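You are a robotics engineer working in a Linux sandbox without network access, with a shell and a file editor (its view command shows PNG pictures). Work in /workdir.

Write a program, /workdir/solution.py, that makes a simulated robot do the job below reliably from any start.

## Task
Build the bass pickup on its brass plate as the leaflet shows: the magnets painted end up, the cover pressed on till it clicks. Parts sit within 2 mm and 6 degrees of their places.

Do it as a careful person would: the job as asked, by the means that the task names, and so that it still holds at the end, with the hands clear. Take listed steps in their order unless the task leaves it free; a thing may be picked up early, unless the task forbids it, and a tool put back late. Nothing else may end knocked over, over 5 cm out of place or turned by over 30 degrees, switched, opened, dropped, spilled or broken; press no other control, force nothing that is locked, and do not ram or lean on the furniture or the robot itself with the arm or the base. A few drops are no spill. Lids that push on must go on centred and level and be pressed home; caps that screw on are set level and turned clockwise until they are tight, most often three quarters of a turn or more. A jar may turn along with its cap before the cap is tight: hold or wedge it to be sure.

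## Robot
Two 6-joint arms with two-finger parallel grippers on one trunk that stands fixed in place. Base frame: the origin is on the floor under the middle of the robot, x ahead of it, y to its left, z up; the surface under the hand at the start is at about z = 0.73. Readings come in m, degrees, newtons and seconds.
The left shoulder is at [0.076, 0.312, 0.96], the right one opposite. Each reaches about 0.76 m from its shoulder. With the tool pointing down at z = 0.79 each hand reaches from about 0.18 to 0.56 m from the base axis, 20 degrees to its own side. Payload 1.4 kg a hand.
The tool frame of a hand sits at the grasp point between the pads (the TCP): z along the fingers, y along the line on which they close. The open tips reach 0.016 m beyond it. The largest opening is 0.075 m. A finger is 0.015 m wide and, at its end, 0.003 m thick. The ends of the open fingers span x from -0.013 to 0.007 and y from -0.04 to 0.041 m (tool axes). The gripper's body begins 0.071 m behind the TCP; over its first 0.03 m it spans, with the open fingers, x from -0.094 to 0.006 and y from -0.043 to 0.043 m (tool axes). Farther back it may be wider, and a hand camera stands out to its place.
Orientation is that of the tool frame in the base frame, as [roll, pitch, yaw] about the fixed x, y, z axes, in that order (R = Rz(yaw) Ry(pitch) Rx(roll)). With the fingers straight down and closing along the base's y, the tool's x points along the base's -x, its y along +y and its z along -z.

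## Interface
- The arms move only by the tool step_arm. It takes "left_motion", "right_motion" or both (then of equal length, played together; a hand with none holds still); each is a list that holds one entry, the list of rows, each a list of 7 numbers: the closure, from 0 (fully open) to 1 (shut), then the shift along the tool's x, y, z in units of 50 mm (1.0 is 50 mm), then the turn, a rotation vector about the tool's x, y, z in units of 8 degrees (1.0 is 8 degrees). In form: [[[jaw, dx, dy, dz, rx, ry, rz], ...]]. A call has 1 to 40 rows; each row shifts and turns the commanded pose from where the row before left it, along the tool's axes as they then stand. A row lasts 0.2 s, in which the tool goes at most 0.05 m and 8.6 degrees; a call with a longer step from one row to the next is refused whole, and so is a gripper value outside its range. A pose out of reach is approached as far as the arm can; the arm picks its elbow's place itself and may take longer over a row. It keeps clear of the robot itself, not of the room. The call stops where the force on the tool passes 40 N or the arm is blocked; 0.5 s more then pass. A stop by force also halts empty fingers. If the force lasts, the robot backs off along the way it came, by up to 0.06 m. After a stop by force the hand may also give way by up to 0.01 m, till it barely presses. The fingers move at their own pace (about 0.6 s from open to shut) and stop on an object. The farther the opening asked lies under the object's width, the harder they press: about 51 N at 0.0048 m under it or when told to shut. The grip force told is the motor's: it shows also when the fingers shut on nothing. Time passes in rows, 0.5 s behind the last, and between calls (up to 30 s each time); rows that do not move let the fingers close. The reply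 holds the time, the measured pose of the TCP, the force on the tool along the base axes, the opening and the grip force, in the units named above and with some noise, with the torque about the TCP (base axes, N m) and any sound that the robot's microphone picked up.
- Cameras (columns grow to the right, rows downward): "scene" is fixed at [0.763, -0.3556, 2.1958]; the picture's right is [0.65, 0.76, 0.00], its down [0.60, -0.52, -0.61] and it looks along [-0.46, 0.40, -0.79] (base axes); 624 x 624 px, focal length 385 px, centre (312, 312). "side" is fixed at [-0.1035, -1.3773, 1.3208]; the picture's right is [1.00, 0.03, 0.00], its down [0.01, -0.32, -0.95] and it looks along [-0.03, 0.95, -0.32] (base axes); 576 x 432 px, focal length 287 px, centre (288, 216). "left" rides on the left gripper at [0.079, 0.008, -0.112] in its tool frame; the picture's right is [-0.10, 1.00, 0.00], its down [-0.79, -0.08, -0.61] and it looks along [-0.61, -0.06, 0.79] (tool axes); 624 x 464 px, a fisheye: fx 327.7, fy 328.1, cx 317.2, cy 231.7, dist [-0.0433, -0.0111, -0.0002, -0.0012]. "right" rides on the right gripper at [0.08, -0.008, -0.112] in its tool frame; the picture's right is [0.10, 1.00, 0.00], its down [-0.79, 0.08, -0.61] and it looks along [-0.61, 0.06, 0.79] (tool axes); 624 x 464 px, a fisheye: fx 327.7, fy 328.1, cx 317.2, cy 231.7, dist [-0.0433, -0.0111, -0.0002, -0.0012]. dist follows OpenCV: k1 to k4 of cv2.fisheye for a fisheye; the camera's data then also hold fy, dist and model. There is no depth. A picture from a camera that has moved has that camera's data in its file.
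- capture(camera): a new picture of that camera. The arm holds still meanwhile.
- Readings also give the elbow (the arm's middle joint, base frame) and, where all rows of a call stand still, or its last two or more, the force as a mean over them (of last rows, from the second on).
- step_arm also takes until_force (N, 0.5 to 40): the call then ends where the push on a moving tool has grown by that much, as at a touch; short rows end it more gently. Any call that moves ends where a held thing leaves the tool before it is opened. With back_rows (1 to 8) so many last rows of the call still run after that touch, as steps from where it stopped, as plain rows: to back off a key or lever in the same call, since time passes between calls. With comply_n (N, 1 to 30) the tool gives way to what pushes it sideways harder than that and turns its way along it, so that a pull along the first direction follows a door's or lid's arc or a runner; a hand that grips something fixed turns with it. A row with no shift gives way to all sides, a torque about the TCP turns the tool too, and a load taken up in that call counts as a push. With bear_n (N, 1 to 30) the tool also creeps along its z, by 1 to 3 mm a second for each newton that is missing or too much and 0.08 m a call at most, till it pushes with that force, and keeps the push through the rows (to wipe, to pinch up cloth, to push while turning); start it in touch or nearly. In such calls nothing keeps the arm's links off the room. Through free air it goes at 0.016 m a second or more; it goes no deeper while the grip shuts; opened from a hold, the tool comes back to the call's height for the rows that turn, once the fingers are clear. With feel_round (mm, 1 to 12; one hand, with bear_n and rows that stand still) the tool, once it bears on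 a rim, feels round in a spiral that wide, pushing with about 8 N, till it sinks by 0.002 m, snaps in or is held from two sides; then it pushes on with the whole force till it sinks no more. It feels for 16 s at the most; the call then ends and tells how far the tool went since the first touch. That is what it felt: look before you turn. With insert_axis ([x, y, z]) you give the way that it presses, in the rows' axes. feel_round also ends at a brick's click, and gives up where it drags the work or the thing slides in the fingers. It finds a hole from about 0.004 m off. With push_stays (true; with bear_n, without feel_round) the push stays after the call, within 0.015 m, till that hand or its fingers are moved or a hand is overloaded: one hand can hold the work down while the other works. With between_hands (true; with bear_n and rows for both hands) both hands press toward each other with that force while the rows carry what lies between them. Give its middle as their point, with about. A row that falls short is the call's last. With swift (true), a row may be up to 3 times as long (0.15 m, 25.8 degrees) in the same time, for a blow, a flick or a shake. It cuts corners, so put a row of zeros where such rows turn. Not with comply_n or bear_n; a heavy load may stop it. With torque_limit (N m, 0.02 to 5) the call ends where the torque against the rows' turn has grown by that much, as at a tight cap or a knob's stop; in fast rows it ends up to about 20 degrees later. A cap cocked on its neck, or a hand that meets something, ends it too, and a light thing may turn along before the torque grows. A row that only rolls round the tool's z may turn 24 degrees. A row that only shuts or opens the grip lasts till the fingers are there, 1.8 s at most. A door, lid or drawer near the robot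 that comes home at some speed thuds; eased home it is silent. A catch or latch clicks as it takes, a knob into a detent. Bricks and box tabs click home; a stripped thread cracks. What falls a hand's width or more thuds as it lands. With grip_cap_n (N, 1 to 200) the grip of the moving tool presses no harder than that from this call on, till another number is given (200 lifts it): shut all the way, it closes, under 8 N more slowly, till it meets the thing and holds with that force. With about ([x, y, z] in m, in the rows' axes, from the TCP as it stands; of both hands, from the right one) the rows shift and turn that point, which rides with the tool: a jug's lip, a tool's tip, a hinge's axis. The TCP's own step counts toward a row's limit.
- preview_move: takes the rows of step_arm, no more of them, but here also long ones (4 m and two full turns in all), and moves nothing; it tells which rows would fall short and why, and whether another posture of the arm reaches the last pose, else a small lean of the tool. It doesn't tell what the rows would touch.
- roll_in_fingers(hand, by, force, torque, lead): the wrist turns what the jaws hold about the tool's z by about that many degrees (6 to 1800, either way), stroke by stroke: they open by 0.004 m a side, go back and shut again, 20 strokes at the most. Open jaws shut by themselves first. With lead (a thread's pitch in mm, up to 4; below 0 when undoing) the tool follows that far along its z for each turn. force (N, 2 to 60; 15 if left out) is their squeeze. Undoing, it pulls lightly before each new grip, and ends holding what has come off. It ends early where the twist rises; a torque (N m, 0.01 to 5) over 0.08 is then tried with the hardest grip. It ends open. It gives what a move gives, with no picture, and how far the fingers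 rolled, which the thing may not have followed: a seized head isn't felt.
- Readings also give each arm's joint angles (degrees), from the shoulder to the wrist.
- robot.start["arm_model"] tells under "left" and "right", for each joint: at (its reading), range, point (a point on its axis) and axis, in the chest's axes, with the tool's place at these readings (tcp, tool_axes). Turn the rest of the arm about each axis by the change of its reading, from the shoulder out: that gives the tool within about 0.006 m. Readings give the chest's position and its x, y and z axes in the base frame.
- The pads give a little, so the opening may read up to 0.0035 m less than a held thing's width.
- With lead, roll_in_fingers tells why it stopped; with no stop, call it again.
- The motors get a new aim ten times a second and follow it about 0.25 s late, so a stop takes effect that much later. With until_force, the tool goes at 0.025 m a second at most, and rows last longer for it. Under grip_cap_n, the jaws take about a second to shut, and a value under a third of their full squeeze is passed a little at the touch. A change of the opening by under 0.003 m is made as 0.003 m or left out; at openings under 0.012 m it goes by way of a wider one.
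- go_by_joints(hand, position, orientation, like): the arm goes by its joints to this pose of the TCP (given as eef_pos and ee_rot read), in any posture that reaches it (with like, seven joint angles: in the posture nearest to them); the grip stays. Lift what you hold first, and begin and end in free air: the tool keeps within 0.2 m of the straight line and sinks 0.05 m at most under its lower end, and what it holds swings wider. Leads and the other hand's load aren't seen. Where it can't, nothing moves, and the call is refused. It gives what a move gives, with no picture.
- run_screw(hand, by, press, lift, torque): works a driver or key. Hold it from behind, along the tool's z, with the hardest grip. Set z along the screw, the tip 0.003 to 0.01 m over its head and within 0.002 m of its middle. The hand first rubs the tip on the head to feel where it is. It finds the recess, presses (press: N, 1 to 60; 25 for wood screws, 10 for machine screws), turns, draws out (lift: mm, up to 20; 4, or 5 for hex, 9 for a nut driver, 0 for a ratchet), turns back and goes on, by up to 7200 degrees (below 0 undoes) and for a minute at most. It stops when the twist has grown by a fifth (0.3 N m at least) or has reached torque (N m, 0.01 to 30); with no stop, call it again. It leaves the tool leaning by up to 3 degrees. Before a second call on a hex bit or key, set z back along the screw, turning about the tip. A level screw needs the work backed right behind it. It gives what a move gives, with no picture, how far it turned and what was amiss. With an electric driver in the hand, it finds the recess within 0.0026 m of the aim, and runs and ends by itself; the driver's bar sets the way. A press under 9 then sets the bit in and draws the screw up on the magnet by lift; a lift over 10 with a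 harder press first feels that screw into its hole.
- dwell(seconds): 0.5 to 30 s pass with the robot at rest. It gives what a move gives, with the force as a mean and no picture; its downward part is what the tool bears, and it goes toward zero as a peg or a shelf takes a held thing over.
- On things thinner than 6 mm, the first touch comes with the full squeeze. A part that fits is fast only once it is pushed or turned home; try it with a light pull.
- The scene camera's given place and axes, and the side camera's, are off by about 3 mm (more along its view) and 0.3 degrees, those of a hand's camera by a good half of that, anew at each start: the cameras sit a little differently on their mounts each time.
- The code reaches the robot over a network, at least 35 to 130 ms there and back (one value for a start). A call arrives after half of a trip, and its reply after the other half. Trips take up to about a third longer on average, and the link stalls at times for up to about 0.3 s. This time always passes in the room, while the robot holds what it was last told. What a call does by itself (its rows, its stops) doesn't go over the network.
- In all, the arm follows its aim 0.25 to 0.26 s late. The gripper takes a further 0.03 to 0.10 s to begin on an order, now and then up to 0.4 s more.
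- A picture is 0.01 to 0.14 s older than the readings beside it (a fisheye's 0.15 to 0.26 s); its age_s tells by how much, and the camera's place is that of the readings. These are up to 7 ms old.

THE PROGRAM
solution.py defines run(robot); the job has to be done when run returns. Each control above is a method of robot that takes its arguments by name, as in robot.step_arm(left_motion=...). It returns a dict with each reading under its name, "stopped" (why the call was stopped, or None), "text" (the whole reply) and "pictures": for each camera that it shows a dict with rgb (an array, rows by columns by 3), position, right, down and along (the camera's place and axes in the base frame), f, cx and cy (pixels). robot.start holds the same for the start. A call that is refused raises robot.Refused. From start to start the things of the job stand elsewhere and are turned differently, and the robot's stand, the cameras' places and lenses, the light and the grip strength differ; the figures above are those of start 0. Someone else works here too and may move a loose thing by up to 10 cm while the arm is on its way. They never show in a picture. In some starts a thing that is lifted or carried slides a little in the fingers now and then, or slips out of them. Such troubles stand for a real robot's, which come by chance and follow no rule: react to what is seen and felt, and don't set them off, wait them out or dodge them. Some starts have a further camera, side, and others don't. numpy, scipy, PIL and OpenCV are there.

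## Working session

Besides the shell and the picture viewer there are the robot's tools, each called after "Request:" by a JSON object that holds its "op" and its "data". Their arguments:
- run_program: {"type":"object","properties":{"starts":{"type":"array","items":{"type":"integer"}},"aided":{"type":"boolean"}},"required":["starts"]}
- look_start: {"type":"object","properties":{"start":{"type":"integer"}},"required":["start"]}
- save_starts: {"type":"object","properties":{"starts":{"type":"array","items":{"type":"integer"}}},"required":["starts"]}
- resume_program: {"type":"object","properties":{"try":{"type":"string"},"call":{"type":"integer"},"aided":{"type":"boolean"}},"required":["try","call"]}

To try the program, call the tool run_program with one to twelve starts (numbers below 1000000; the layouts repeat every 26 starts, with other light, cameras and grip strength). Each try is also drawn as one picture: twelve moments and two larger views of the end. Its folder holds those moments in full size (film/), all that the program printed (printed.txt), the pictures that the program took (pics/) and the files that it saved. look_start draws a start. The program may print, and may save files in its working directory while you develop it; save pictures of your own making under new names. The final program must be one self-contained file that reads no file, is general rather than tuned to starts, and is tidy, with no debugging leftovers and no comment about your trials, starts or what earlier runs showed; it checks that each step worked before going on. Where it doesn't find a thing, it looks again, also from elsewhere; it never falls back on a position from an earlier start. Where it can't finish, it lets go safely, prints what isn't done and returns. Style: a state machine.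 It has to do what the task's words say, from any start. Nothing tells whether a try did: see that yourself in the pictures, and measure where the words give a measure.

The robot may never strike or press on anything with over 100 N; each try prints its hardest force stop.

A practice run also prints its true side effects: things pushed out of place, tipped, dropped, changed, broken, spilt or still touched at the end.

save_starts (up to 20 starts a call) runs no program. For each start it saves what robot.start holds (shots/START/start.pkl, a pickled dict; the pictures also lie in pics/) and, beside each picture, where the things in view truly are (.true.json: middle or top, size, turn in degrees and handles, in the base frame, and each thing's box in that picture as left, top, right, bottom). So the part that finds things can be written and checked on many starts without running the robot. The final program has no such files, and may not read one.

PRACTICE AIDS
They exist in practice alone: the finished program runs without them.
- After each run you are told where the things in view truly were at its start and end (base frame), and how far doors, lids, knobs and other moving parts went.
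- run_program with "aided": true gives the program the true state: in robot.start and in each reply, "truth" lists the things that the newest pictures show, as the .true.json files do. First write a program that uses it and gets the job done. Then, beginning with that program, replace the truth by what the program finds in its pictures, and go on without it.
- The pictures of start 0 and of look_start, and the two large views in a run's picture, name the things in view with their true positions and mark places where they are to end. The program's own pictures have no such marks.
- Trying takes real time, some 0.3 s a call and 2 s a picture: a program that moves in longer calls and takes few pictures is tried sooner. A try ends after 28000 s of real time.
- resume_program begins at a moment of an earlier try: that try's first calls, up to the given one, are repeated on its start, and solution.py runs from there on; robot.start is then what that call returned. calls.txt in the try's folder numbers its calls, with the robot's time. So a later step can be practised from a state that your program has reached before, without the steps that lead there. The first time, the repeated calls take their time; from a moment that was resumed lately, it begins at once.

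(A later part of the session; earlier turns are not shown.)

```bash
cd /workdir && cat src/e_bench.py
```

```text
class Part:
    """A coil, magnet, cover or the plate. seat is the place in the pickup that it has taken.

    A toppled magnet counts as a little bar, with y toward its painted end.
    """

    def __init__(self, kind, pose, seat=None, toppled=False):
        self.kind, self.pose, self.seat, self.toppled = kind, pose, seat, toppled
        self.round = kind in MAGNETS and not toppled
        self.size = np.array(SIZES[kind])[[0, 2, 1] if toppled else [0, 1, 2]]
        self.seen_from = np.inf
        heights = (0, -self.size[2])
        if self.round:
            self.outline = np.vstack([circle(0, 0, z, self.size[0] / 2, ANY, 8)[:, :3] for z in heights])
        else:
            self.outline = box_corners(*centred(self.size[:2] / 2), heights)

    @property
    def middle(self):
        return place(self.pose, (0, 0, -self.size[2] / 2))

    @property
    def painted_end(self):
        """A magnet's end face, with z out of it."""
        return self.pose @ frame(self.size * (0, 0.5, -0.5), turn(X, -90)) if self.toppled else self.pose

    def gap_to(self, points):
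        local = place(inv(self.pose), points) + (0, 0, self.size[2] / 2)
        if self.round:
            local = np.c_[norm(local[:, :2], axis=1), np.zeros(len(local)), local[:, 2]]
        return gap_to_box(local, self.size / 2)

    def width_for(self, grip):
        """How wide the part is between the fingers of a hand at this pose in its frame."""
        return self.size[0] if self.round else self.size[:2] @ np.abs(grip[:2, 1]) / norm(grip[:2, 1])

    def spun(self, pose, spin):
        """A pose for this part, turned about the vertical through its middle."""
        return turned_about(pose, place(pose, (0, 0, -self.size[2] / 2)), turn(Z, spin))

    def level(self, height):
        self.pose = flat(*self.pose[:2, 3], height, yaw_of(self.pose))


def gap_to_box(points, half):
    beyond = np.abs(points) - half
    return norm(np.maximum(beyond, 0), axis=1) + np.minimum(beyond.max(1), 0)


class Seat:
    """A place in the pickup, given on the plate."""

    def __init__(self, kind, x, y):
        self.kind = kind
        self.on_plate = frame((x, y, SIZES[kind][2]))


SEATS = ([Seat("coil", x, 0) for x in (ROW_X, -ROW_X)]
         + [Seat(colour, x, y * side) for colour, y in (("red", HOLE_YS[2]), ("blue", HOLE_YS[3]))
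            for x in (ROW_X, -ROW_X) for side in (-1, 1)]
         + [Seat("cover", 0, 0)])
WANTED = {kind: sum(seat.kind == kind for seat in SEATS) for kind in ("coil", "cover", *MAGNETS)}
FIXTURES = [((0, 0, TABLE - 50), (2000, 2000, 50)), ((0, 0, TABLE / 2), (*BOARD_HALF, -TABLE / 2)),
            ((0, np.mean(RACK_Y), 0), (RACK_X[1], np.ptp(RACK_Y) / 2, RACK_TOP)), ((0, 0, 0), (33.4, 62.5, 1.9))]
NEARBY = sorted(itertools.product(range(-70, 71, 7), range(-70, 71, 7), [0]), key=norm)[:317]
NEST = frame((0, 0, PLATE_TOP))


class Bench:
    """What is known of the things on the bench, kept up to date from the hand cameras."""

    def __init__(self):
        self.plate = Part("plate", NEST)
        self.parts = []
        self.leaflet = np.inf
        self.last_loss, self.astray = None, set()

    def count(self, kind):
        return sum(part.kind == kind for part in self.parts)

    def missing(self):
        return [kind for kind, number in WANTED.items() if self.count(kind) < number]

    def forget(self, part):
        self.parts = [other for other in self.parts if other is not part]
        self.last_loss = part.pose[:2, 3]
        self.astray.add(part.kind)

    def taker_of(self, seat):
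        return next((part for part in self.parts if part.seat is seat), None)

    def pose_of(self, goal):
        """The pose of a seat or of a free spot; a magnet's seat goes by the coil that takes it."""
        if not isinstance(goal, Seat):
            return goal
        pose = self.plate.pose @ goal.on_plate
        coils = [part for part in self.parts if part.kind == "coil" and part.seat]
        if goal.kind in MAGNETS and len(coils) == 2:
            holes = np.vstack([place(coil.pose, [(0, y, 0) for y in HOLE_YS]) for coil in coils])
            pose[:2, 3] = holes[norm(holes - pose[:3, 3], axis=1).argmin(), :2]
        return pose

    def offset(self, part, goal):
        """How far beside and how far above its goal a part is, at its worst corner."""
        corners = np.zeros((1, 3)) if part.kind in MAGNETS else part.outline[part.outline[:, 2] == 0]
        actual = place(inv(self.pose_of(goal)) @ part.pose, corners)
        beside = min(norm(actual[:, :2] - way * corners[:, :2], axis=1).max() for way in (1, -1))
        return beside, actual[:, 2].max()

    def gap_to(self, points, but=None):
        """How near these points come to anything."""
        gaps = [gap_to_leaflet(points, self.leaflet).min() - 10]
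        gaps += [gap_to_box(points - middle, half).min() for middle, half in FIXTURES]
        gaps += [part.gap_to(points).min() for part in (self.plate, *self.parts) if part is not but]
        return min(gaps)

    def mask(self, view, target=None):
        """Hides the gripper and the parts; with a target, only the parts that may be in front of it."""
        mask, eye = view.blind.copy(), view.pose[:3, 3]
        for part in self.parts:
            if target is None or part is not target and (
                    norm(part.middle - eye) < norm(target.middle - eye) or part.pose[2, 3] > target.pose[2, 3] + 1):
                view.cover_up(mask, place(part.pose, part.outline), 2)
        return mask

    def look(self, arm):
        """Takes a picture and brings the hand's pose and the parts' poses up to date."""
        view = View(arm.picture(), arm.pose @ arm.mount)
        view.hide_gripper(arm.pose, arm.opening)
        self.locate(arm, view)
        if arm.load:
            self.follow_load(arm, view)
        for part in (self.plate, *self.parts):
            if part is self.plate or part.seat:
                self.follow_seated(view, part)
            elif part is not arm.load:
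                self.follow_loose(view, part)
        return view

    def locate(self, arm, view):
        """Finds from the board's edges where the camera is, trying nearby places if the expected one doesn't fit."""
        guess, best, most = view.pose, None, 0
        joints, share = arm.last_fit
        enough = min(share - 0.06, 0.92) if np.abs(arm.joints - joints).max() < 15 else 0.92
        for shift in NEARBY:
            fit = self.fit_board(arm, view, frame(shift) @ guess, (8, 5, 3) if best else (4, 3), (5, 5, 5, 1, 1, 1))
            merit = (fit.met + 8) / (fit.shown + 16) - norm(fit.pose[:3, 3] - guess[:3, 3]) / 600
            if merit > most:
                best, most = fit, merit
            as_expected = not any(shift) and (best.share > enough or best.shown < 25)
            if as_expected or best.met > 0.95 * best.shown + 2 or norm(shift) > 35 and best.share > 0.8:
                break
        best = self.fit_board(arm, view, best.pose, (3, 2), (2, 2, 2, 1, 1, 1))
        view.located = best.met >= 25 and best.share > (0.72 if best.met > 90 else 0.83)
        view.misses_board = best.shown > 80 and best.share < 0.6
        view.pose = best.pose if view.located else guess
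        if view.located:
            arm.saw_itself_at(view.pose @ inv(arm.mount), 0.4 + 60 / best.met)
            arm.last_fit = (arm.joints, best.share)

    def fit_board(self, arm, view, camera, reaches, spread):
        """A fit whose pose is the camera's, starting from this one."""
        view.pose, tool = camera, camera @ inv(arm.mount)
        if arm.load:
            arm.load.pose = tool @ arm.load_in_hand
        fit = view.fit(np.eye(4), BOARD_EDGES, reaches, spread, self.mask(view), frame(tool[:3, 3]))
        fit.pose = inv(fit.pose) @ camera
        return fit

    @staticmethod
    def share_in_view(view, part, mask):
        return view.is_clear(mask, view.pixels(place(part.pose, PART_EDGES[part.kind][:, :3]))).mean()

    def follow_seated(self, view, part):
        """Refits the plate, or a coil on it, within the play that it has. Magnets and cover go by their seats."""
        if part.kind not in ("plate", "coil"):
            part.pose = self.pose_of(part.seat)
        elif view.located and norm(part.middle - view.pose[:3, 3]) < CLOSE_VIEW:
            mask, height = self.mask(view, part), part.pose[2, 3]
            if self.share_in_view(view, part, mask) > 0.3:
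                fit = view.fit(part.pose, PART_EDGES[part.kind], (4, 3, 2), (1, 1, 0.05, 0.05, 0.05, 1), mask)
                if fit.share > 0.75 and self.offset(Part(part.kind, fit.pose), part.seat or NEST)[0] < 1.6:
                    part.pose = fit.pose
                    part.level(height)

    def follow_loose(self, view, part):
        """Refits a coil or cover that lies in view, and forgets one that is no longer there."""
        distance = norm(part.middle - view.pose[:3, 3])
        close = distance < CLOSE_VIEW
        grazing = place(inv(part.pose), view.pose[:3, 3])[2] < 0.25 * distance
        if part.kind in MAGNETS or grazing or not (close or view.located and distance < part.seen_from):
            return
        edges, mask = PART_EDGES[part.kind], self.mask(view, part)
        in_view = self.share_in_view(view, part, mask)
        if in_view < (0.3 if close else 0.8):
            return
        spread = np.array((3, 3, 2, 3, 3, 3) if close else (3, 3, 0.2, 1, 1, 3))
        fit = view.fit(part.pose, edges, (4, 3, 2), spread, mask)
        if fit.share < 0.85 and close and in_view > 0.5:
            fit = max(fit, view.fit(part.pose, edges, (14, 10, 6, 4, 3, 2), spread, mask),
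                      fit_roughly_known(view, part.kind, part.pose, mask), key=lambda fit: fit.met)
        if fit.share > (0.7 if close and in_view > 0.5 else 0.8):
            part.pose, part.seen_from = fit.pose, distance
        elif close and in_view > 0.7:
            self.forget(part)

    def follow_load(self, arm, view):
        """Refits the part in the hand, where it may have slid."""
        part, edges, mask = arm.load, PART_EDGES[arm.load.kind], view.blind
        guess, spread = arm.pose @ arm.load_in_hand, np.array((1.5, 0.3, 2, 1, 3, 1))
        if part.toppled:
            part.pose = guess
            return
        if part.round:
            across_pads = place(arm.load_in_hand, edges[:, :3])[:, 1] - arm.load_in_hand[1, 3]
            edges, mask, spread = edges[np.abs(across_pads) < 3.2], 0 * mask, np.array((0.3, 0.1, 2, 0.01, 0.01, 0.01))
        pivot = arm.pose @ frame(GRIP_POINT)
        fit = view.fit(guess, edges, (4, 3, 2), spread, mask, pivot)
        if fit.share < 0.85:
            wide = view.fit(guess, edges, (14, 10, 6, 4, 3, 2), 2 * spread, mask, pivot)
            fit = wide if wide.met > 1.1 * fit.met else fit
        slid = not part.round or norm(fit.pose[:3, 3] - guess[:3, 3]) > 1.8
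        part.pose = fit.pose if fit.share > 0.55 and slid else guess
        arm.load_in_hand = inv(arm.pose) @ part.pose

    @staticmethod
    def paint_at(view, pose, mask):
        """The paint of a magnet at this pose: "red", "blue", None or "hidden". Under glare its side tells."""
        eye, paint = place(inv(pose), view.pose[:3, 3]), "hidden"
        near = MAGNET_RADIUS * eye * (1, 1, 0) / norm(eye[:2])
        top = np.vstack([circle(0, 0, -1, radius, ANY, 8)[:, :3] for radius in (1.5, 3)])
        side = [turn(Z, angle) @ near - depth * Z for angle in (-40, -15, 15, 40) for depth in (1.5, 2.5)]
        for points in (top, side):
            pixels = view.pixels(place(pose, points))
            if paint not in MAGNETS and view.is_clear(mask, pixels).mean() > 0.9:
                shares = painted(view.colours(pixels[None]))
                paint = next((colour for colour in MAGNETS if shares[colour].mean() > 0.5), None)
        return paint

    def fit_magnet(self, view, magnet, pose, spread, painted_length=PAINT_LENGTH):
        """Moves a magnet to where it shows near this pose, and tells whether it does."""
        edges = PART_EDGES[magnet.kind].copy()
        edges[:, 9] = painted_length
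        fit = view.fit(pose, edges, (6, 4, 3, 2), (*spread, 0.01, 0.01, 0.01))
        paint = self.paint_at(view, fit.pose, view.blind)
        shows = fit.met > 12 and fit.share > (0.7 if paint in (magnet.kind, "hidden") else 0.9)
        magnet.pose = fit.pose if shows else magnet.pose
        return shows

    def confirm_standing(self, view, magnet):
        """Refits a magnet in the rack or on the board, or forgets it if its painted end isn't there."""
        if not self.fit_magnet(view, magnet, magnet.pose, (1.5, 1.5, 0.01)):
            if self.paint_at(view, magnet.pose, view.blind) not in (magnet.kind, "hidden"):
                self.forget(magnet)

    def confirm_inserted(self, view, magnet, seat):
        """Finds how high a magnet stands in its hole, or forgets it if its painted end isn't there."""
        magnet.pose = home = self.pose_of(seat)
        protrusion = magnet.size[2] - SIZES["coil"][2]
        for rise in range(0, 13, 3):
            if self.fit_magnet(view, magnet, raised(home, rise), (0.3, 0.3, 1.0), min(protrusion + rise, PAINT_LENGTH)):
                return
        if self.paint_at(view, home, view.blind) not in (magnet.kind, "hidden"):
            self.forget(magnet)

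    def search(self, view):
        """Adds a missing coil or cover that shows in this view, and magnets in the rack while none has gone astray."""
        for kind in ("cover", "coil"):
            if self.count(kind) == WANTED[kind]:
                continue
            mask = self.mask(view)
            view.cover_up(mask, box_corners(RACK_X, RACK_Y, (0, RACK_TOP)), 1)
            for guess in likely_places(view, kind, mask):
                fit = fit_roughly_known(view, kind, guess, mask)
                sure = fit.share > {"cover": 0.72, "coil": 0.85}[kind] and fit.shown > 0.8 * len(PART_EDGES[kind])
                apart = all(part.gap_to(fit.pose[None, :3, 3])[0] > 3 for part in self.parts)
                if sure and apart and self.count(kind) < WANTED[kind]:
                    self.parts.append(Part(kind, fit.pose))
        for (x, y), colour in itertools.product(RACK_SLOTS, set(self.missing()) & set(MAGNETS) - self.astray):
            pose = frame((x, y, SIZES[colour][2]))
            if self.count(colour) < WANTED[colour] and self.gap_to(pose[None, :3, 3]) > 3:
                if self.paint_at(view, pose, self.mask(view)) == colour:
                    self.parts.append(Part(colour, pose))

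    def search_for_strays(self, view, earlier):
        """Adds missing magnets whose paint shows in this view and in an earlier patch. Gives the patches left over."""
        left_over = []
        for colour in MAGNETS:
            mask = view.blind.copy()
            for magnet in (part for part in self.parts if part.kind == colour):
                paint = np.vstack([MAGNET_RIM, MAGNET_RIM - PAINT_LENGTH * Z])
                view.cover_up(mask, place(magnet.painted_end, paint)[::2], 2)
            for patch in paint_patches(view, colour, mask):
                strays = (self.account_for(patch, other) for other in earlier if colour in self.missing())
                magnet = next(filter(None, strays), None)
                if magnet:
                    self.parts.insert(0, magnet)
                elif colour in self.missing():
                    left_over.append(patch)
        return left_over

    def account_for(self, *patches):
        """The magnet, in a hole, standing or toppled, that best accounts for two patches, or None."""
        kind, point = patches[0].kind, patches[0].meets(patches[1])
        if point is None or any(part.gap_to(point[None])[0] < 0 for part in self.parts if part.kind in MAGNETS):
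            return None
        postures = [Part(kind, np.eye(4))] + [Part(kind, frame(rotation=turn(Z, yaw) @ turn(X, slope)), toppled=True)
                                              for yaw in range(0, 360, 10) for slope in (0, 20, -20)]
        for magnet in postures:
            magnet.pose = frame(point - place(magnet.painted_end, -PAINT_LENGTH / 2 * Z)) @ magnet.pose
            for _ in range(2):
                magnet.pose = frame(np.mean([patch.compare(magnet)[1] for patch in patches], 0)) @ magnet.pose
                magnet.pose = raised(magnet.pose, -self.gap_to(place(magnet.pose, magnet.outline)))
        postures += [Part(kind, frame((x, y, SIZES[kind][2]))) for x, y in RACK_SLOTS]
        postures += [Part(kind, self.pose_of(seat), seat) for seat in SEATS if seat.kind == kind and not self.taker_of(seat)]
        merits = [np.mean([patch.compare(magnet)[0] for patch in patches]) - tilt_of(magnet.pose) / 200 for magnet in postures]
        return postures[np.argmax(merits)] if max(merits) > 0.45 else None
```

```bash
cd /workdir && cat src/f_plan.py
```

```text
def finger_points():
    """Points all over a finger, close together near its end."""
    points = []
    for z in (17, 14, 11, 7, 3, -3, -10, -19, -27, -35):
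        front, thickness = (np.interp(-z, -FINGER_FRONT[:, 2], FINGER_FRONT[:, i]) for i in (0, 1))
        back = np.interp(-z, -PAD_BACK[:, 2], PAD_BACK[:, 0])
        points += itertools.product(np.linspace(back, front, int(min((front - back) / 4, 7)) + 2), (0, thickness), [z])
    return np.array(points)


FINGER_POINTS = finger_points()
HOVER = 45.0
DEEP_GRIP, SHALLOW_GRIP, TOPPLED_GRIP = 8.5, 3.5, 8.0
MAGNET_LEAN, COVER_LEAN = 13.0, (2.3, 4.4, 0)
PITCHES = (-24, -16, -8, 0, 10, 20, 28, 36, 42, 48, 54)
FREE_SPOTS = [(0, -130), (-45, -130), (45, -130), (0, -160), (-62, 0), (62, 0), (-68, 130), (68, 130)]


def hand_points(tool, opening):
    return place(tool, np.vstack([*both_fingers(FINGER_POINTS, opening), HAND_EDGES]))


def grip_at(yaw, pitch, depth, offset=0.0):
    """The tool's pose on a part's top face, with the fingers' lowest points this far below it."""
    axes = hand_axes(yaw, pitch)
    position = -axes @ (PAD_END.mean(0) + 0.08 * pitch * X)
    position[2] = -depth - (PAD_END @ axes.T)[:, 2].min()
    return frame(position + (0, offset, 0), axes)


def depth_of(grip):
    return -place(grip, PAD_END)[:, 2].min()


class Move:
    """How a part gets from where it lies to its goal, which is a seat or a free spot.

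    The hand, opened to the width opening, takes the part at pick and then holds it at hold (both in
    the part's frame). At the goal the part is turned by spin. To find its seat, a magnet or the cover
    is tipped by the rotation vector lean and drawn along way. Then the hand opens to the width release.
    """

    def __init__(self, arm, part, goal, pitch, hold):
        self.arm, self.part, self.goal, self.pitch, self.hold = arm, part, goal, pitch, hold
        self.pick = self.opening = self.spin = self.lean = self.way = self.release = None
        self.to_seat = isinstance(goal, Seat)
        self.stands_up = part.toppled and goal is not None and tilt_of(goal) > 45


class Planner:
    """Chooses hands and postures that are in reach, clear of other things and give the camera a good view."""

    def __init__(self, arms, bench):
        self.arms, self.bench = arms, bench
        self.failures, self.picks = [], {}

    @staticmethod
    def strain(arm, tool, heights=(0, HOVER)):
        slack = arm.slack(tool, heights)
        return np.inf if slack < 2 else 100 / slack

    def room(self, tool, part, width, extras):
        """The widest opening, by one of these extras, with which the hand stays clear, and a cost for being near things."""
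        for extra in extras:
            gap = self.bench.gap_to(hand_points(tool, width + extra), but=part)
            if gap > 1.0 and width + extra <= FULL_OPENING:
                return width + extra, 8 / gap + 30 / extra
        return None, np.inf

    def viewpoint(self, point, distance=100, pitches=(-20, 0, 20), shunned=()):
        """A hand and a pose from which its camera looks down on a point, away from the shunned places."""
        options = [(np.inf, -1, None, None)]
        for arm, pitch, yaw in itertools.product(self.arms, pitches, range(-120, 121, 30)):
            axes = hand_axes(yaw, pitch)
            tool = frame(point - axes @ (0, 0, distance), axes)
            if self.bench.gap_to(hand_points(tool, FULL_OPENING)) > 0.3 * distance:
                sameness = sum(max(120 - norm((tool @ arm.mount)[:3, 3] - eye), 0) for eye in shunned)
                options.append((abs(pitch - pitches[0]) + sameness + self.strain(arm, tool, (0,)), len(options), arm, tool))
        return min(options)[2:]

    def press(self, part):
        """A move whose hold has the shut fingertips on the middle of a part's top face, or None."""
        least, best = np.inf, None
        for arm, pitch, yaw in itertools.product(self.arms, (0, -8, 10, -16, 20, 28, 36), range(-180, 180, 15)):
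            move = Move(arm, part, None, pitch, grip_at(yaw, pitch, 0))
            cost, tool = abs(pitch) / 2 + self.dislike(arm, pitch), part.pose @ move.hold
            gap = self.bench.gap_to(hand_points(tool, 0), but=part) if cost < least else 0
            if gap > 1:
                cost += 15 / gap + self.strain(arm, tool)
                if cost < least:
                    least, best = cost, move
        return best

    def dislike(self, arm, pitch):
        """A cost for postures like those that have just failed."""
        return sum(6 / (1 + abs(pitch - move.pitch) / 5) for move in self.failures if move.arm is arm)

    def beside_a_coil(self, part, goal):
        return part.kind == "coil" and isinstance(goal, Seat) and any(other.seat for other in self.bench.parts)

    def drop(self, move, hold):
        """How far above its goal a part that is held so has to be let go, because the fingers land on a coil."""
        if self.beside_a_coil(move.part, move.goal):
            return depth_of(hold)
        if move.part.round and move.to_seat:
            return depth_of(hold) + 1.5 + SIZES["coil"][2] - move.part.size[2]
        return 0.0

    def plan_pick(self, move, offset, yaws):
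        """Chooses how the hand comes to the part, and gives the cost. A part that lies askew turns as the fingers shut."""
        part, depth, best = move.part, depth_of(move.hold), (np.inf, move.hold, None, None)
        skews = (0,) if part.round or move.to_seat or move.stands_up else (0, -15, 15, -30, 30)
        key = (part, move.arm, move.pitch, depth, offset, yaws, skews)
        rolls = (0,) if part.round else (0, -6, 6, -12, 12, -18, 18)
        for skew, roll, yaw in () if key in self.picks else itertools.product(skews, rolls, yaws):
            hold = grip_at(yaw, move.pitch, depth, offset * np.sign(yaw))
            width, cost = part.width_for(hold), abs(roll) + abs(skew)
            if cost < best[0] and np.radians(abs(roll)) * width / 2 < depth - 2.3:
                twist = turn(Z, yaw + skew) @ turn(X, roll) @ turn(Z, -yaw)
                pick = turned_about(hold, (0, offset * np.sign(yaw), -depth / 2), twist)
                width = min(width + abs(skew) / 2, part.width_for(pick))
                opening, crowding = self.room(part.pose @ pick, part, width, (14, 9, 6, 4))
                cost += crowding + (self.strain(move.arm, part.pose @ pick) if cost + crowding < best[0] else 0)
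                best = (cost, hold, pick, opening) if cost < best[0] else best
        cost, move.hold, move.pick, move.opening = self.picks.setdefault(key, best)
        return cost

    def plan_entry(self, move, tool):
        """The cost, lean and way of the best entry for a part that is home when the tool is at this pose."""
        if move.part.kind == "coil" or not move.to_seat:
            return 0.0, None, None
        if move.part.round:
            entries = [(sign * MAGNET_LEAN * tool[:3, 1], sign * np.cross(tool[:3, 1], Z)) for sign in (-1, 1)]
        else:
            entries = [(np.array([y, -x, 0]) * COVER_LEAN, np.array([x, y, 0]) / 2) for x in (1, -1) for y in (1, -1)]
        foot, options = self.bench.pose_of(move.goal)[:3, 3] - move.part.size[2] * Z, []
        for rank, (lean, way) in enumerate(entries):
            entering = raised(turned_about(tool, foot, from_rotvec(lean)), SIZES["coil"][2])
            options.append(((self.strain(move.arm, entering, (0, 25)) + rank) / 2, lean, way))
        return min(options, key=lambda option: option[0])

    def plan_placing(self, move):
        """Chooses how the held part is brought to its goal, and gives the cost."""
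        arm, part, pose, least = move.arm, move.part, self.bench.pose_of(move.goal), np.inf
        drop, clearance = self.drop(move, move.hold), 1.3 * self.beside_a_coil(part, move.goal)
        spins = range(-180, 180, 20) if part.round or move.stands_up else (0,) if part.toppled else (-180, 0)
        for spin in spins:
            tool = part.spun(pose, spin) @ move.hold
            cost = self.strain(arm, raised(tool, drop)) + abs(spin) / 60 * part.round
            if cost < least:
                strain, lean, way = self.plan_entry(move, tool)
                release, crowding = self.room(raised(tool, drop + clearance), part, part.width_for(move.hold),
                                              (6, 4) if move.to_seat else (14, 9, 6))
                if cost + strain + crowding < least:
                    least = cost + strain + crowding
                    move.spin, move.lean, move.way, move.release = spin, lean, way, release
        return least

    def grips(self, part, goal):
        """The grips that suit a move: their depth, best pitch, all pitches, offsets along the part, and sets of yaws."""
        usual, either = [pitch for pitch in PITCHES if pitch <= 42], [(90, -90)]
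        if self.beside_a_coil(part, goal):
            return SHALLOW_GRIP, 0, [pitch for pitch in PITCHES if pitch <= 28], (0, -8, 8), either
        if part.toppled and tilt_of(goal) > 45:
            return TOPPLED_GRIP, -41, (-41, -37), (2.5,), [(90,)]
        if part.toppled:
            return TOPPLED_GRIP, -24, usual, (0,), [(90,), (-90,), (0,), (180,)]
        if part.round:
            return DEEP_GRIP, -24, usual, (0,), [range(-100, 260, 20)]
        if isinstance(goal, Seat):
            return DEEP_GRIP, -24, usual, (0, -8, 8, -16, 16), either
        return DEEP_GRIP, -24, PITCHES, (0, -10, 10, -20, 20, -30, 30), either

    def plan(self, part, goal):
        """The cost of the best move of a part to its goal, and that move or None."""
        depth, best_pitch, pitches, offsets, sides = self.grips(part, goal)
        grips = [(abs(pitch - best_pitch) * 0.35 + abs(offset) + self.dislike(arm, pitch), arm, pitch, offset, yaws)
                 for arm, pitch, offset, yaws in itertools.product(self.arms, pitches, offsets, sides)]
        least, best = np.inf, None
        for awkwardness, arm, pitch, offset, yaws in sorted(grips, key=lambda grip: grip[0]):
            if awkwardness + 20 > least:
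                break
            move = Move(arm, part, goal, pitch, grip_at(yaws[0], pitch, depth, offset))
            if move.stands_up or awkwardness + self.plan_placing(move) + 6 < least:
                cost = awkwardness + self.plan_pick(move, offset, yaws)
                cost += self.plan_placing(move) if cost < least else 0
                if cost < least:
                    least, best = cost, move
        return least, best

    def free_spots(self, part):
        """Poses on the board where a part has room to be put down as it is."""
        yaws = (0,) if part.round else range(-180, 180, 45) if part.toppled else (0, 45, -45, 90)
        for (x, y), yaw in itertools.product(FREE_SPOTS, yaws):
            pose = flat(x, y, part.size[2], yaw)
            ground = box_corners(*[np.linspace(-half, half, 12) for half in part.size[:2] / 2], [7 - part.size[2]])
            points = place(pose, ground)
            if (np.abs(points[:, :2]) < BOARD_HALF).all() and self.bench.gap_to(points, but=part) > 6.9:
                yield pose

    def plan_onward(self, part, seat):
        """Plans the move of a part to its seat or, if it has toppled, to a spot where it stands up."""
        if not part.toppled:
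            return self.plan(part, seat)
        spots = [spot @ inv(part.painted_end) @ part.pose for spot in self.free_spots(Part(part.kind, part.pose))]
        plans = (self.plan(part, spot) for spot in sorted(spots, key=lambda spot: spot[0, 3])[:3])
        return next((plan for plan in plans if plan[1]), (np.inf, None))

    def plan_detour(self, part, seat):
        """The move of a part to a spot from which it can be taken onward, or None."""
        detours = []
        for spot in self.free_spots(part):
            onward = self.plan_onward(Part(part.kind, spot, toppled=part.toppled), seat)[0]
            cost, move = self.plan(part, spot) if onward < np.inf else (np.inf, None)
            detours += [(cost + onward, len(detours), move)] if move else []
            if len(detours) == 5:
                break
        return min(detours)[2] if detours else None

    def plan_for(self, seat):
        """A move that fills a seat, or one that brings a part nearer to that, or None.

        Only the first coil can be gripped deep, so that should be the one that is harder to reach.
        """
        parts, self.picks = [part for part in self.bench.parts if part.kind == seat.kind and not part.seat], {}
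        if seat.kind == "coil":
            plans = [plan for plan in (self.plan_onward(part, seat) for part in parts) if plan[1]]
            if plans:
                return max(plans, key=lambda plan: plan[0])[1]
        moves = (self.plan_onward(part, seat)[1] or self.plan_detour(part, seat) for part in parts)
        return next(filter(None, moves), None)
```

```bash
cd /workdir && cat src/g_job.py
```

```text
CARRY_HEIGHT = 32.0
SQUEEZES = {"coil": 20, "cover": 22, "red": 40, "blue": 40}
PRESS_FORCES = {"coil": (7,), "cover": (12, 20, 28, 36), "red": (3,), "blue": (3,)}
STIR_FORCES = (0.5, 0.9, 1.4)
ON_PINS = 4.75
OVERVIEWS = [(430, 110, 940, 15), (400, 40, 960, 25), (440, 200, 950, 10), (380, 150, 980, 30)]
SEARCH_POINTS = [(0, -190), (90, -170), (-90, -170), (90, 0), (90, 150), (-90, 150), (-90, 0), (0, 130), (0, 0),
                 (0, -290), (0, 270), (-170, -200), (-170, 0), (-170, 200), (130, -280), (130, 260)]
PATIENCE = 8


def between_pads(in_hand, hold):
    """The nearest pose of a part in the hand that the flat pads allow."""
    across = in_hand[:3, :3] @ hold[:3, 1]
    squared = displaced(in_hand, np.r_[0, 0, 0, np.degrees(np.cross(across, Y))])
    squared[1, 3] = 0
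    return squared


class Job:
    """The state machine. Each state is a method that returns the next state; a Setback leads to recover."""

    def __init__(self, robot):
        self.robot = robot
        self.arms = [Arm(robot, side) for side in ("right", "left")]
        self.bench = Bench()
        self.planner = Planner(self.arms, self.bench)
        self.working = self.move = self.proud = self.trouble = None
        self.board_known = self.clicked = False
        self.setbacks = self.most_seated = 0
        self.inspections_left = 3

    def run(self):
        state = self.get_ready
        while state:
            state = self.step(state)

    def step(self, state):
        try:
            return state()
        except (Setback, self.robot.Refused, np.linalg.LinAlgError) as trouble:
            self.trouble = trouble
            self.setbacks += 1
            if state == self.finish:
                return self.report
            return self.recover if self.setbacks <= PATIENCE else self.finish

    # Moves that several states share.

    def use(self, arm):
        if self.working not in (None, arm):
            self.park(self.working)
        self.working = arm

    def rise(self, arm, height=CARRY_HEIGHT):
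        """Lifts the hand and its load to this height, drawing in where straight up is out of reach."""
        for _ in range(3):
            points = hand_points(arm.pose, arm.opening)
            if arm.load:
                points = np.vstack([points, place(arm.pose @ arm.load_in_hand, arm.load.outline)])
            lift = height - points[:, 2].min()
            if lift < 4:
                return
            outward = place(inv(arm.world), arm.kinematics.points[0]) - arm.pose[:3, 3]
            outward = outward * (-1, -1, 0) / norm(outward[:2])
            poses = [frame((lift + 3) * (Z + slant * outward)) @ arm.pose for slant in (0, -0.4, 0.4, -1)]
            arm.go(next((pose for pose in poses if arm.slack(pose) > 0), poses[0]), pace=10)

    def park(self, arm):
        self.rise(arm, 40)
        arm.swing_to(frame((280, arm.outward * 340, 890), hand_axes(0, -10)), self.bench.leaflet)
        self.working = None

    def travel(self, arm, pose):
        self.use(arm)
        self.rise(arm)
        arm.swing_to(arm.reading_for(pose), self.bench.leaflet)

    def look(self, arm, at_pickup=False):
        """Looks, and checks that the load is still held and the board in its place."""
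        for _ in range(2):
            view = self.bench.look(arm)
            if arm.load and not arm.grips(arm.load):
                raise Setback(f"the {arm.load.kind} part slipped out")
            if view.located or not (at_pickup or view.misses_board):
                return view
        self.board_known = False
        raise Setback("the board isn't where it was")

    def look_from(self, arm, pose):
        self.travel(arm, pose)
        arm.set_opening(FULL_OPENING)
        return self.look(arm)

    def rehearse(self, arm, pose, at_pickup=True):
        """Descends to a pose in free air and looks, to learn what the next descent has to allow for."""
        arm.descend(pose, 10)
        view = self.look(arm, at_pickup)
        arm.note_lead()
        return view

    def held_at(self, height, lean=(0, 0, 0), shift=(0, 0, 0)):
        """The tool's pose with the load this high above its goal, tipped about the middle of its foot, and shifted."""
        move = self.move
        goal = move.part.spun(raised(self.bench.pose_of(move.goal), height), move.spin)
        foot = goal[:3, 3] - move.part.size[2] * Z
        return frame(shift) @ turned_about(goal @ inv(move.arm.load_in_hand), foot, from_rotvec(lean))

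    def load_offset(self):
        self.look(self.move.arm, at_pickup=True)
        return self.bench.offset(self.move.part, self.move.goal)

    # The states.

    def get_ready(self):
        for arm in self.arms:
            arm.swing_to(frame((280, arm.outward * 340, 890), hand_axes(0, -10)))
        for arm in self.arms:
            if not arm.calibrate_camera():
                arm.swing_to(frame((380, arm.outward * 240, 900), hand_axes(0, 0)))
                arm.calibrate_camera()
        return self.find_kit

    def find_kit(self):
        """Finds the board with each hand's camera, and whatever else shows from there."""
        bench, world, leaflet = self.bench, None, np.inf
        loads = [arm.load for arm in self.arms]
        bench.parts = [part for part in bench.parts if part.seat or part.kind in MAGNETS or part in loads]
        for arm in sorted(self.arms, key=lambda arm: bool(arm.load)):
            self.use(arm)
            for x, y, z, pitch in OVERVIEWS:
                arm.swing_to(frame((x, arm.outward * y, z), hand_axes(0, pitch)))
                view = View(arm.picture(), arm.reading @ arm.mount)
                view.hide_gripper(arm.reading, arm.opening)
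                if arm.load:
                    view.cover_up(view.blind, place(arm.reading @ arm.load_in_hand, arm.load.outline), 4)
                fit = find_board(view)
                if fit:
                    break
            else:
                raise Setback("the kit's board doesn't show")
            world = flat(*fit.pose[:2, 3], BOARD_TOP_IN_BASE, yaw_of(fit.pose)) if world is None else world
            view.pose = inv(fit.pose) @ view.pose
            arm.start_afresh(world)
            arm.saw_itself_at(view.pose @ inv(arm.mount), 1.0)
            bench.search(view)
            bench.leaflet = leaflet = min(leaflet, leaflet_foot(view, bench.mask(view)) or np.inf)
        self.board_known = True
        return self.choose

    def survey(self):
        """Looks for missing parts, first where one was last seen."""
        last = self.bench.last_loss
        points = SEARCH_POINTS if last is None else [last] + sorted(SEARCH_POINTS, key=lambda p: norm(p - last))
        for x, y in points:
            point, eyes, patches = np.array([x, y, 10.0]), [], []
            while not eyes or patches and len(eyes) < 4:
                arm, pose = self.planner.viewpoint(point, 80, shunned=eyes)
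                if not arm:
                    break
                view = self.look_from(arm, pose)
                eyes.append(view.pose[:3, 3])
                if view.located:
                    self.bench.search(view)
                    patches += self.bench.search_for_strays(view, patches)
                if not self.bench.missing():
                    return self.choose
                point = patches[-1].point if patches else point
        self.setbacks += 2
        raise Setback("not found: " + ", ".join(self.bench.missing()))

    def choose(self):
        """Picks the next step of the leaflet."""
        free = [seat for seat in SEATS if not self.bench.taker_of(seat)]
        if len(SEATS) - len(free) > self.most_seated:
            self.most_seated, self.setbacks, self.planner.failures = len(SEATS) - len(free), 0, []
        if self.clicked or self.setbacks > PATIENCE:
            return self.finish
        if not self.board_known:
            return self.find_kit
        if self.working and self.working.load:
            return self.place_anew
        if self.proud or not free:
            return self.press
        if self.bench.missing():
            return self.survey
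        if free[0].kind == "cover" and self.inspections_left:
            return self.inspect
        self.move = self.planner.plan_for(free[0])
        if not self.move:
            for part in [part for part in self.bench.parts if part.kind == free[0].kind and not part.seat]:
                self.bench.forget(part)
            raise Setback(f"no way to take the {free[0].kind} part")
        return self.approach

    def approach(self):
        """Comes down over the part, and plans anew if it doesn't lie as expected."""
        move = self.move
        arm, part, planned = move.arm, move.part, move.part.pose
        self.travel(arm, raised(part.pose @ move.pick, HOVER))
        arm.set_opening(move.opening)
        for close in (False, True):
            view = self.rehearse(arm, self.over_part(), at_pickup=False) if close else self.look(arm)
            if part.round and view.located:
                self.bench.confirm_standing(view, part)
            change = difference(part.pose, planned)
            if part not in self.bench.parts or norm(change[:3]) > 6 or norm(change[3:]) > 6:
                self.setbacks += 0.5
                self.bench.search(view)
                return self.choose
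        return self.surround

    def over_part(self):
        """The pose straight over the pick at which the fingers are just clear of the part and its neighbours."""
        pick = self.move.part.pose @ self.move.pick
        lift = depth_of(self.move.hold) + 6
        while lift < HOVER - 15 and self.bench.gap_to(hand_points(raised(pick, lift), self.move.opening)) < 5:
            lift += 2
        return raised(pick, lift)

    def surround(self):
        """Brings the open fingers down on either side of the part."""
        move = self.move
        arm, part = move.arm, move.part
        for _ in range(4):
            pick = raised(part.pose @ move.pick, 1.2)
            arm.descend(pick, (self.over_part() - pick)[2, 3] + 2)
            self.look(arm)
            miss = difference(arm.pose @ frame(GRIP_POINT), part.pose @ move.pick @ frame(GRIP_POINT))
            if part not in self.bench.parts or norm(miss[:2]) > 7:
                break
            if norm(miss[:2]) < 2.0 and miss[2] < 4.5:
                return self.grasp
            self.rehearse(arm, self.over_part(), at_pickup=False)
        raise Setback(f"the {part.kind} part isn't between the fingers")

    def grasp(self):
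        """Shuts the fingers. The arm settles as they move, so the grip is measured and, if need be, made again."""
        move = self.move
        arm, part, depth = move.arm, move.part, depth_of(move.hold)
        leeway = 0.65 if self.planner.beside_a_coil(part, move.goal) else 1.5 if part.toppled else 2.8
        for _ in range(9):
            arm.set_opening(0, grip_cap_n=SQUEEZES[part.kind])
            view = self.bench.look(arm)
            in_hand = between_pads(inv(arm.pose) @ part.pose, move.hold)
            excess = depth_of(inv(in_hand)) - depth
            if part in self.bench.parts and arm.grips(part) and abs(excess) < leeway:
                arm.load, arm.load_in_hand = part, in_hand
                self.bench.follow_load(arm, view)
                arm.go(raised(arm.pose, 14), pace=3)
                return self.carry
            missed = excess > -min(leeway, 1.5) and not arm.grips(part)
            arm.set_opening(move.opening)
            if missed or part not in self.bench.parts or abs(excess) > 8:
                break
            arm.aim_at(raised(arm.aim, 0.8 * excess), pace=3)
        if part.kind in MAGNETS:
            self.bench.forget(part)
        raise Setback(f"the grip on the {part.kind} part is amiss")

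    def carry(self):
        move = self.move
        self.rise(move.arm)
        self.look(move.arm)
        self.travel(move.arm, self.held_at(CARRY_HEIGHT))
        self.look(move.arm, at_pickup=move.to_seat)
        if not move.to_seat:
            return self.set_down
        return self.set_on_pins if move.part.kind == "coil" else self.slip_in

    def set_down(self):
        arm = self.move.arm
        self.setbacks += 0.5
        self.rehearse(arm, self.held_at(8), at_pickup=False)
        arm.descend(self.held_at(-2), 20)
        return self.release

    def set_on_pins(self):
        """Lowers a coil onto its pins. While it rests on their tops it is stirred, each time a little wider."""
        move = self.move
        arm, entry = move.arm, PIN_TOP - PLATE_TOP
        aside = -4 * np.sign(move.goal.on_plate[0, 3]) * self.planner.beside_a_coil(move.part, move.goal)
        for _ in range(4):
            self.rehearse(arm, self.held_at(entry + 3, shift=-aside * X))
            arm.descend(self.held_at(entry - 2.5), 5.5, aside)
            beside, above = self.load_offset()
            for force in STIR_FORCES:
                if above > ON_PINS and beside < 4:
                    pushes = [force * turn(Z, angle) @ X for angle in range(0, 361, 45)] + [0]
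                    arm.aim_at(*[arm.aim_for(self.held_at(entry - 1), push - 0.4 * Z) for push in pushes], pace=5)
                    beside, above = self.load_offset()
            if beside < 2.5 and above <= ON_PINS:
                return self.release
        raise Setback("a coil doesn't go onto its pins")

    def slip_in(self):
        """Dips the low edge of a tipped magnet or the cover below the coils' top, draws it to its stop, rights it and lowers it."""
        move = self.move
        arm, part, lean, way, entry = move.arm, move.part, move.lean, move.way, SIZES["coil"][2]
        backs, dip, enough = ((2.5, 4, 1.5, 3, 2.5), 1.5, 10.5) if part.round else ((5, 6, 4, 6, 5), 0, 4.0)
        for back in backs:
            self.rehearse(arm, self.held_at(entry + 5.5 - dip, lean, -back * way))
            arm.descend(self.held_at(entry - dip, lean, -back * way), 10)
            home = arm.aim_for(self.held_at(self.planner.drop(move, inv(arm.load_in_hand))), -0.6 * Z)
            arm.aim_at(arm.aim_for(self.held_at(entry - dip, lean, -back * way), -1.2 * Z),
                       arm.aim_for(self.held_at(entry - dip, lean), 2 * way - 1.2 * Z),
                       arm.aim_for(self.held_at(entry - 2), 2 * way - 1.5 * Z), home, pace=2.5)
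            beside, above = self.load_offset()
            if beside < 4.5 and enough < above < entry - 0.7:
                arm.aim_at(raised(home, -3), pace=2)
                beside, above = self.load_offset()
            if beside < 4.5 and above < enough:
                return self.release
            arm.go(raised(arm.pose, 16), pace=4)
        raise Setback(f"the {part.kind} part doesn't go into its seat")

    def release(self):
        move = self.move
        arm, part = move.arm, move.part
        arm.set_opening(move.release)
        arm.load = None
        part.pose, part.seen_from = self.bench.pose_of(move.goal).copy(), np.inf
        if move.to_seat and part.kind == "cover":
            part.seat = move.goal
        if part.toppled:
            self.bench.forget(part)
        arm.go(raised(arm.pose, 24), pace=5)
        view = self.look(arm)
        if move.to_seat and not part.seat:
            self.judge(view, part, move.goal)
        return self.choose

    def judge(self, view, part, seat):
        """Takes a coil or magnet as seated, or as needing a press, if this view shows it at its seat."""
        if part.kind in MAGNETS and view.located:
            self.bench.confirm_inserted(view, part, seat)
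        if part not in self.bench.parts:
            raise Setback(f"the {part.kind} part doesn't show at its place")
        beside, above = self.bench.offset(part, seat)
        if part.kind == "coil" and (beside > 2.0 or above > 7.0):
            raise Setback("a coil is off its pins")
        if above > (1.4 if part.kind == "coil" else 2.2):
            self.proud = (part, seat)
        else:
            part.seat = seat
            part.level(self.bench.pose_of(seat)[2, 3])

    def inspect(self):
        """Checks from the side that every magnet is down in its hole, before the cover hides them."""
        self.inspections_left -= 1
        arm, pose = self.planner.viewpoint(np.array([0, 0, 18.0]), 60, (20, 10, 30, 0))
        if arm:
            view = self.look_from(arm, pose)
            for magnet in [part for part in self.bench.parts if part.kind in MAGNETS]:
                seat, magnet.seat = magnet.seat, None
                self.judge(view, magnet, seat)
                if self.proud:
                    return self.choose
        self.inspections_left = 0
        return self.choose

    def press(self):
        """Presses a part that stands proud, or else the cover, with the shut fingertips: harder until it clicks."""
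        part, seat = self.proud or (self.bench.taker_of(SEATS[-1]), SEATS[-1])
        self.move = move = self.planner.press(part)
        if not move:
            raise Setback(f"no way to press the {part.kind} part")
        arm = move.arm
        self.travel(arm, raised(part.pose @ move.hold, 30))
        arm.set_opening(0, grip_cap_n=10)
        self.look(arm, at_pickup=True)
        self.rehearse(arm, raised(part.pose @ move.hold, 10))
        arm.descend(part.pose @ move.hold, 14)
        touch, arm.heard_click = arm.aim, False
        try:
            for aim in [arm.aim_for(part.pose @ move.hold, -force * Z) for force in PRESS_FORCES[part.kind]]:
                if not arm.heard_click:
                    arm.aim_at(aim, aim, aim, pace=8)
        finally:
            self.clicked = part.kind == "cover" and arm.heard_click
        arm.aim_at(touch, raised(touch, 34), pace=8)
        if part.kind == "cover":
            if not self.clicked:
                raise Setback("the cover hasn't clicked")
            return self.choose
        arm.set_opening(60)
        self.proud = None
        self.judge(self.look(arm), part, seat)
        if self.proud:
            self.proud = None
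            raise Setback(f"the {part.kind} part isn't home")
        return self.choose

    def recover(self):
        """Gets clear after a setback, and notes the posture that failed."""
        arm = self.working
        if self.move and self.move not in self.planner.failures:
            self.planner.failures.append(self.move)
        if arm and arm.load and not arm.grips(arm.load):
            self.bench.forget(arm.load)
            self.bench.last_loss, arm.load = arm.pose[:2, 3], None
        if arm and (self.board_known or self.bench.parts):
            self.rise(arm)
        return self.choose

    def place_anew(self):
        """Takes a part that is still in the hand on to its goal or, after repeated failures, to a free spot."""
        move = self.move
        self.look(move.arm)
        move.hold = inv(move.arm.load_in_hand)
        spots = list(self.planner.free_spots(move.part))
        for goal in [move.goal, *spots] if self.setbacks < 3 else [*spots, move.goal]:
            self.move = Move(move.arm, move.part, goal, move.pitch, move.hold)
            if self.planner.plan_placing(self.move) < np.inf:
                return self.carry
        return self.finish

    def finish(self):
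        """Puts down what is still held, and takes the hands away."""
        arm = self.working
        if arm and arm.load:
            outline = place(arm.pose @ arm.load_in_hand, arm.load.outline)
            arm.go(raised(arm.pose, -self.bench.gap_to(outline, but=arm.load)), pace=3)
            arm.set_opening(arm.opening + 10)
            arm.load = None
        if arm:
            self.park(arm)
        return self.report

    def report(self):
        free = [seat.kind for seat in SEATS if not self.bench.taker_of(seat)]
        undone = [f"{free.count(kind)} of {WANTED[kind]} {kind} parts not in place" for kind in dict.fromkeys(free)]
        if self.clicked:
            print("The pickup is built, and its cover has clicked.")
        else:
            print(f"Not done: {'; '.join(undone) or 'the cover is on but not pressed home'} ({self.trouble}).")


def run(robot):
    Job(robot).run()
```

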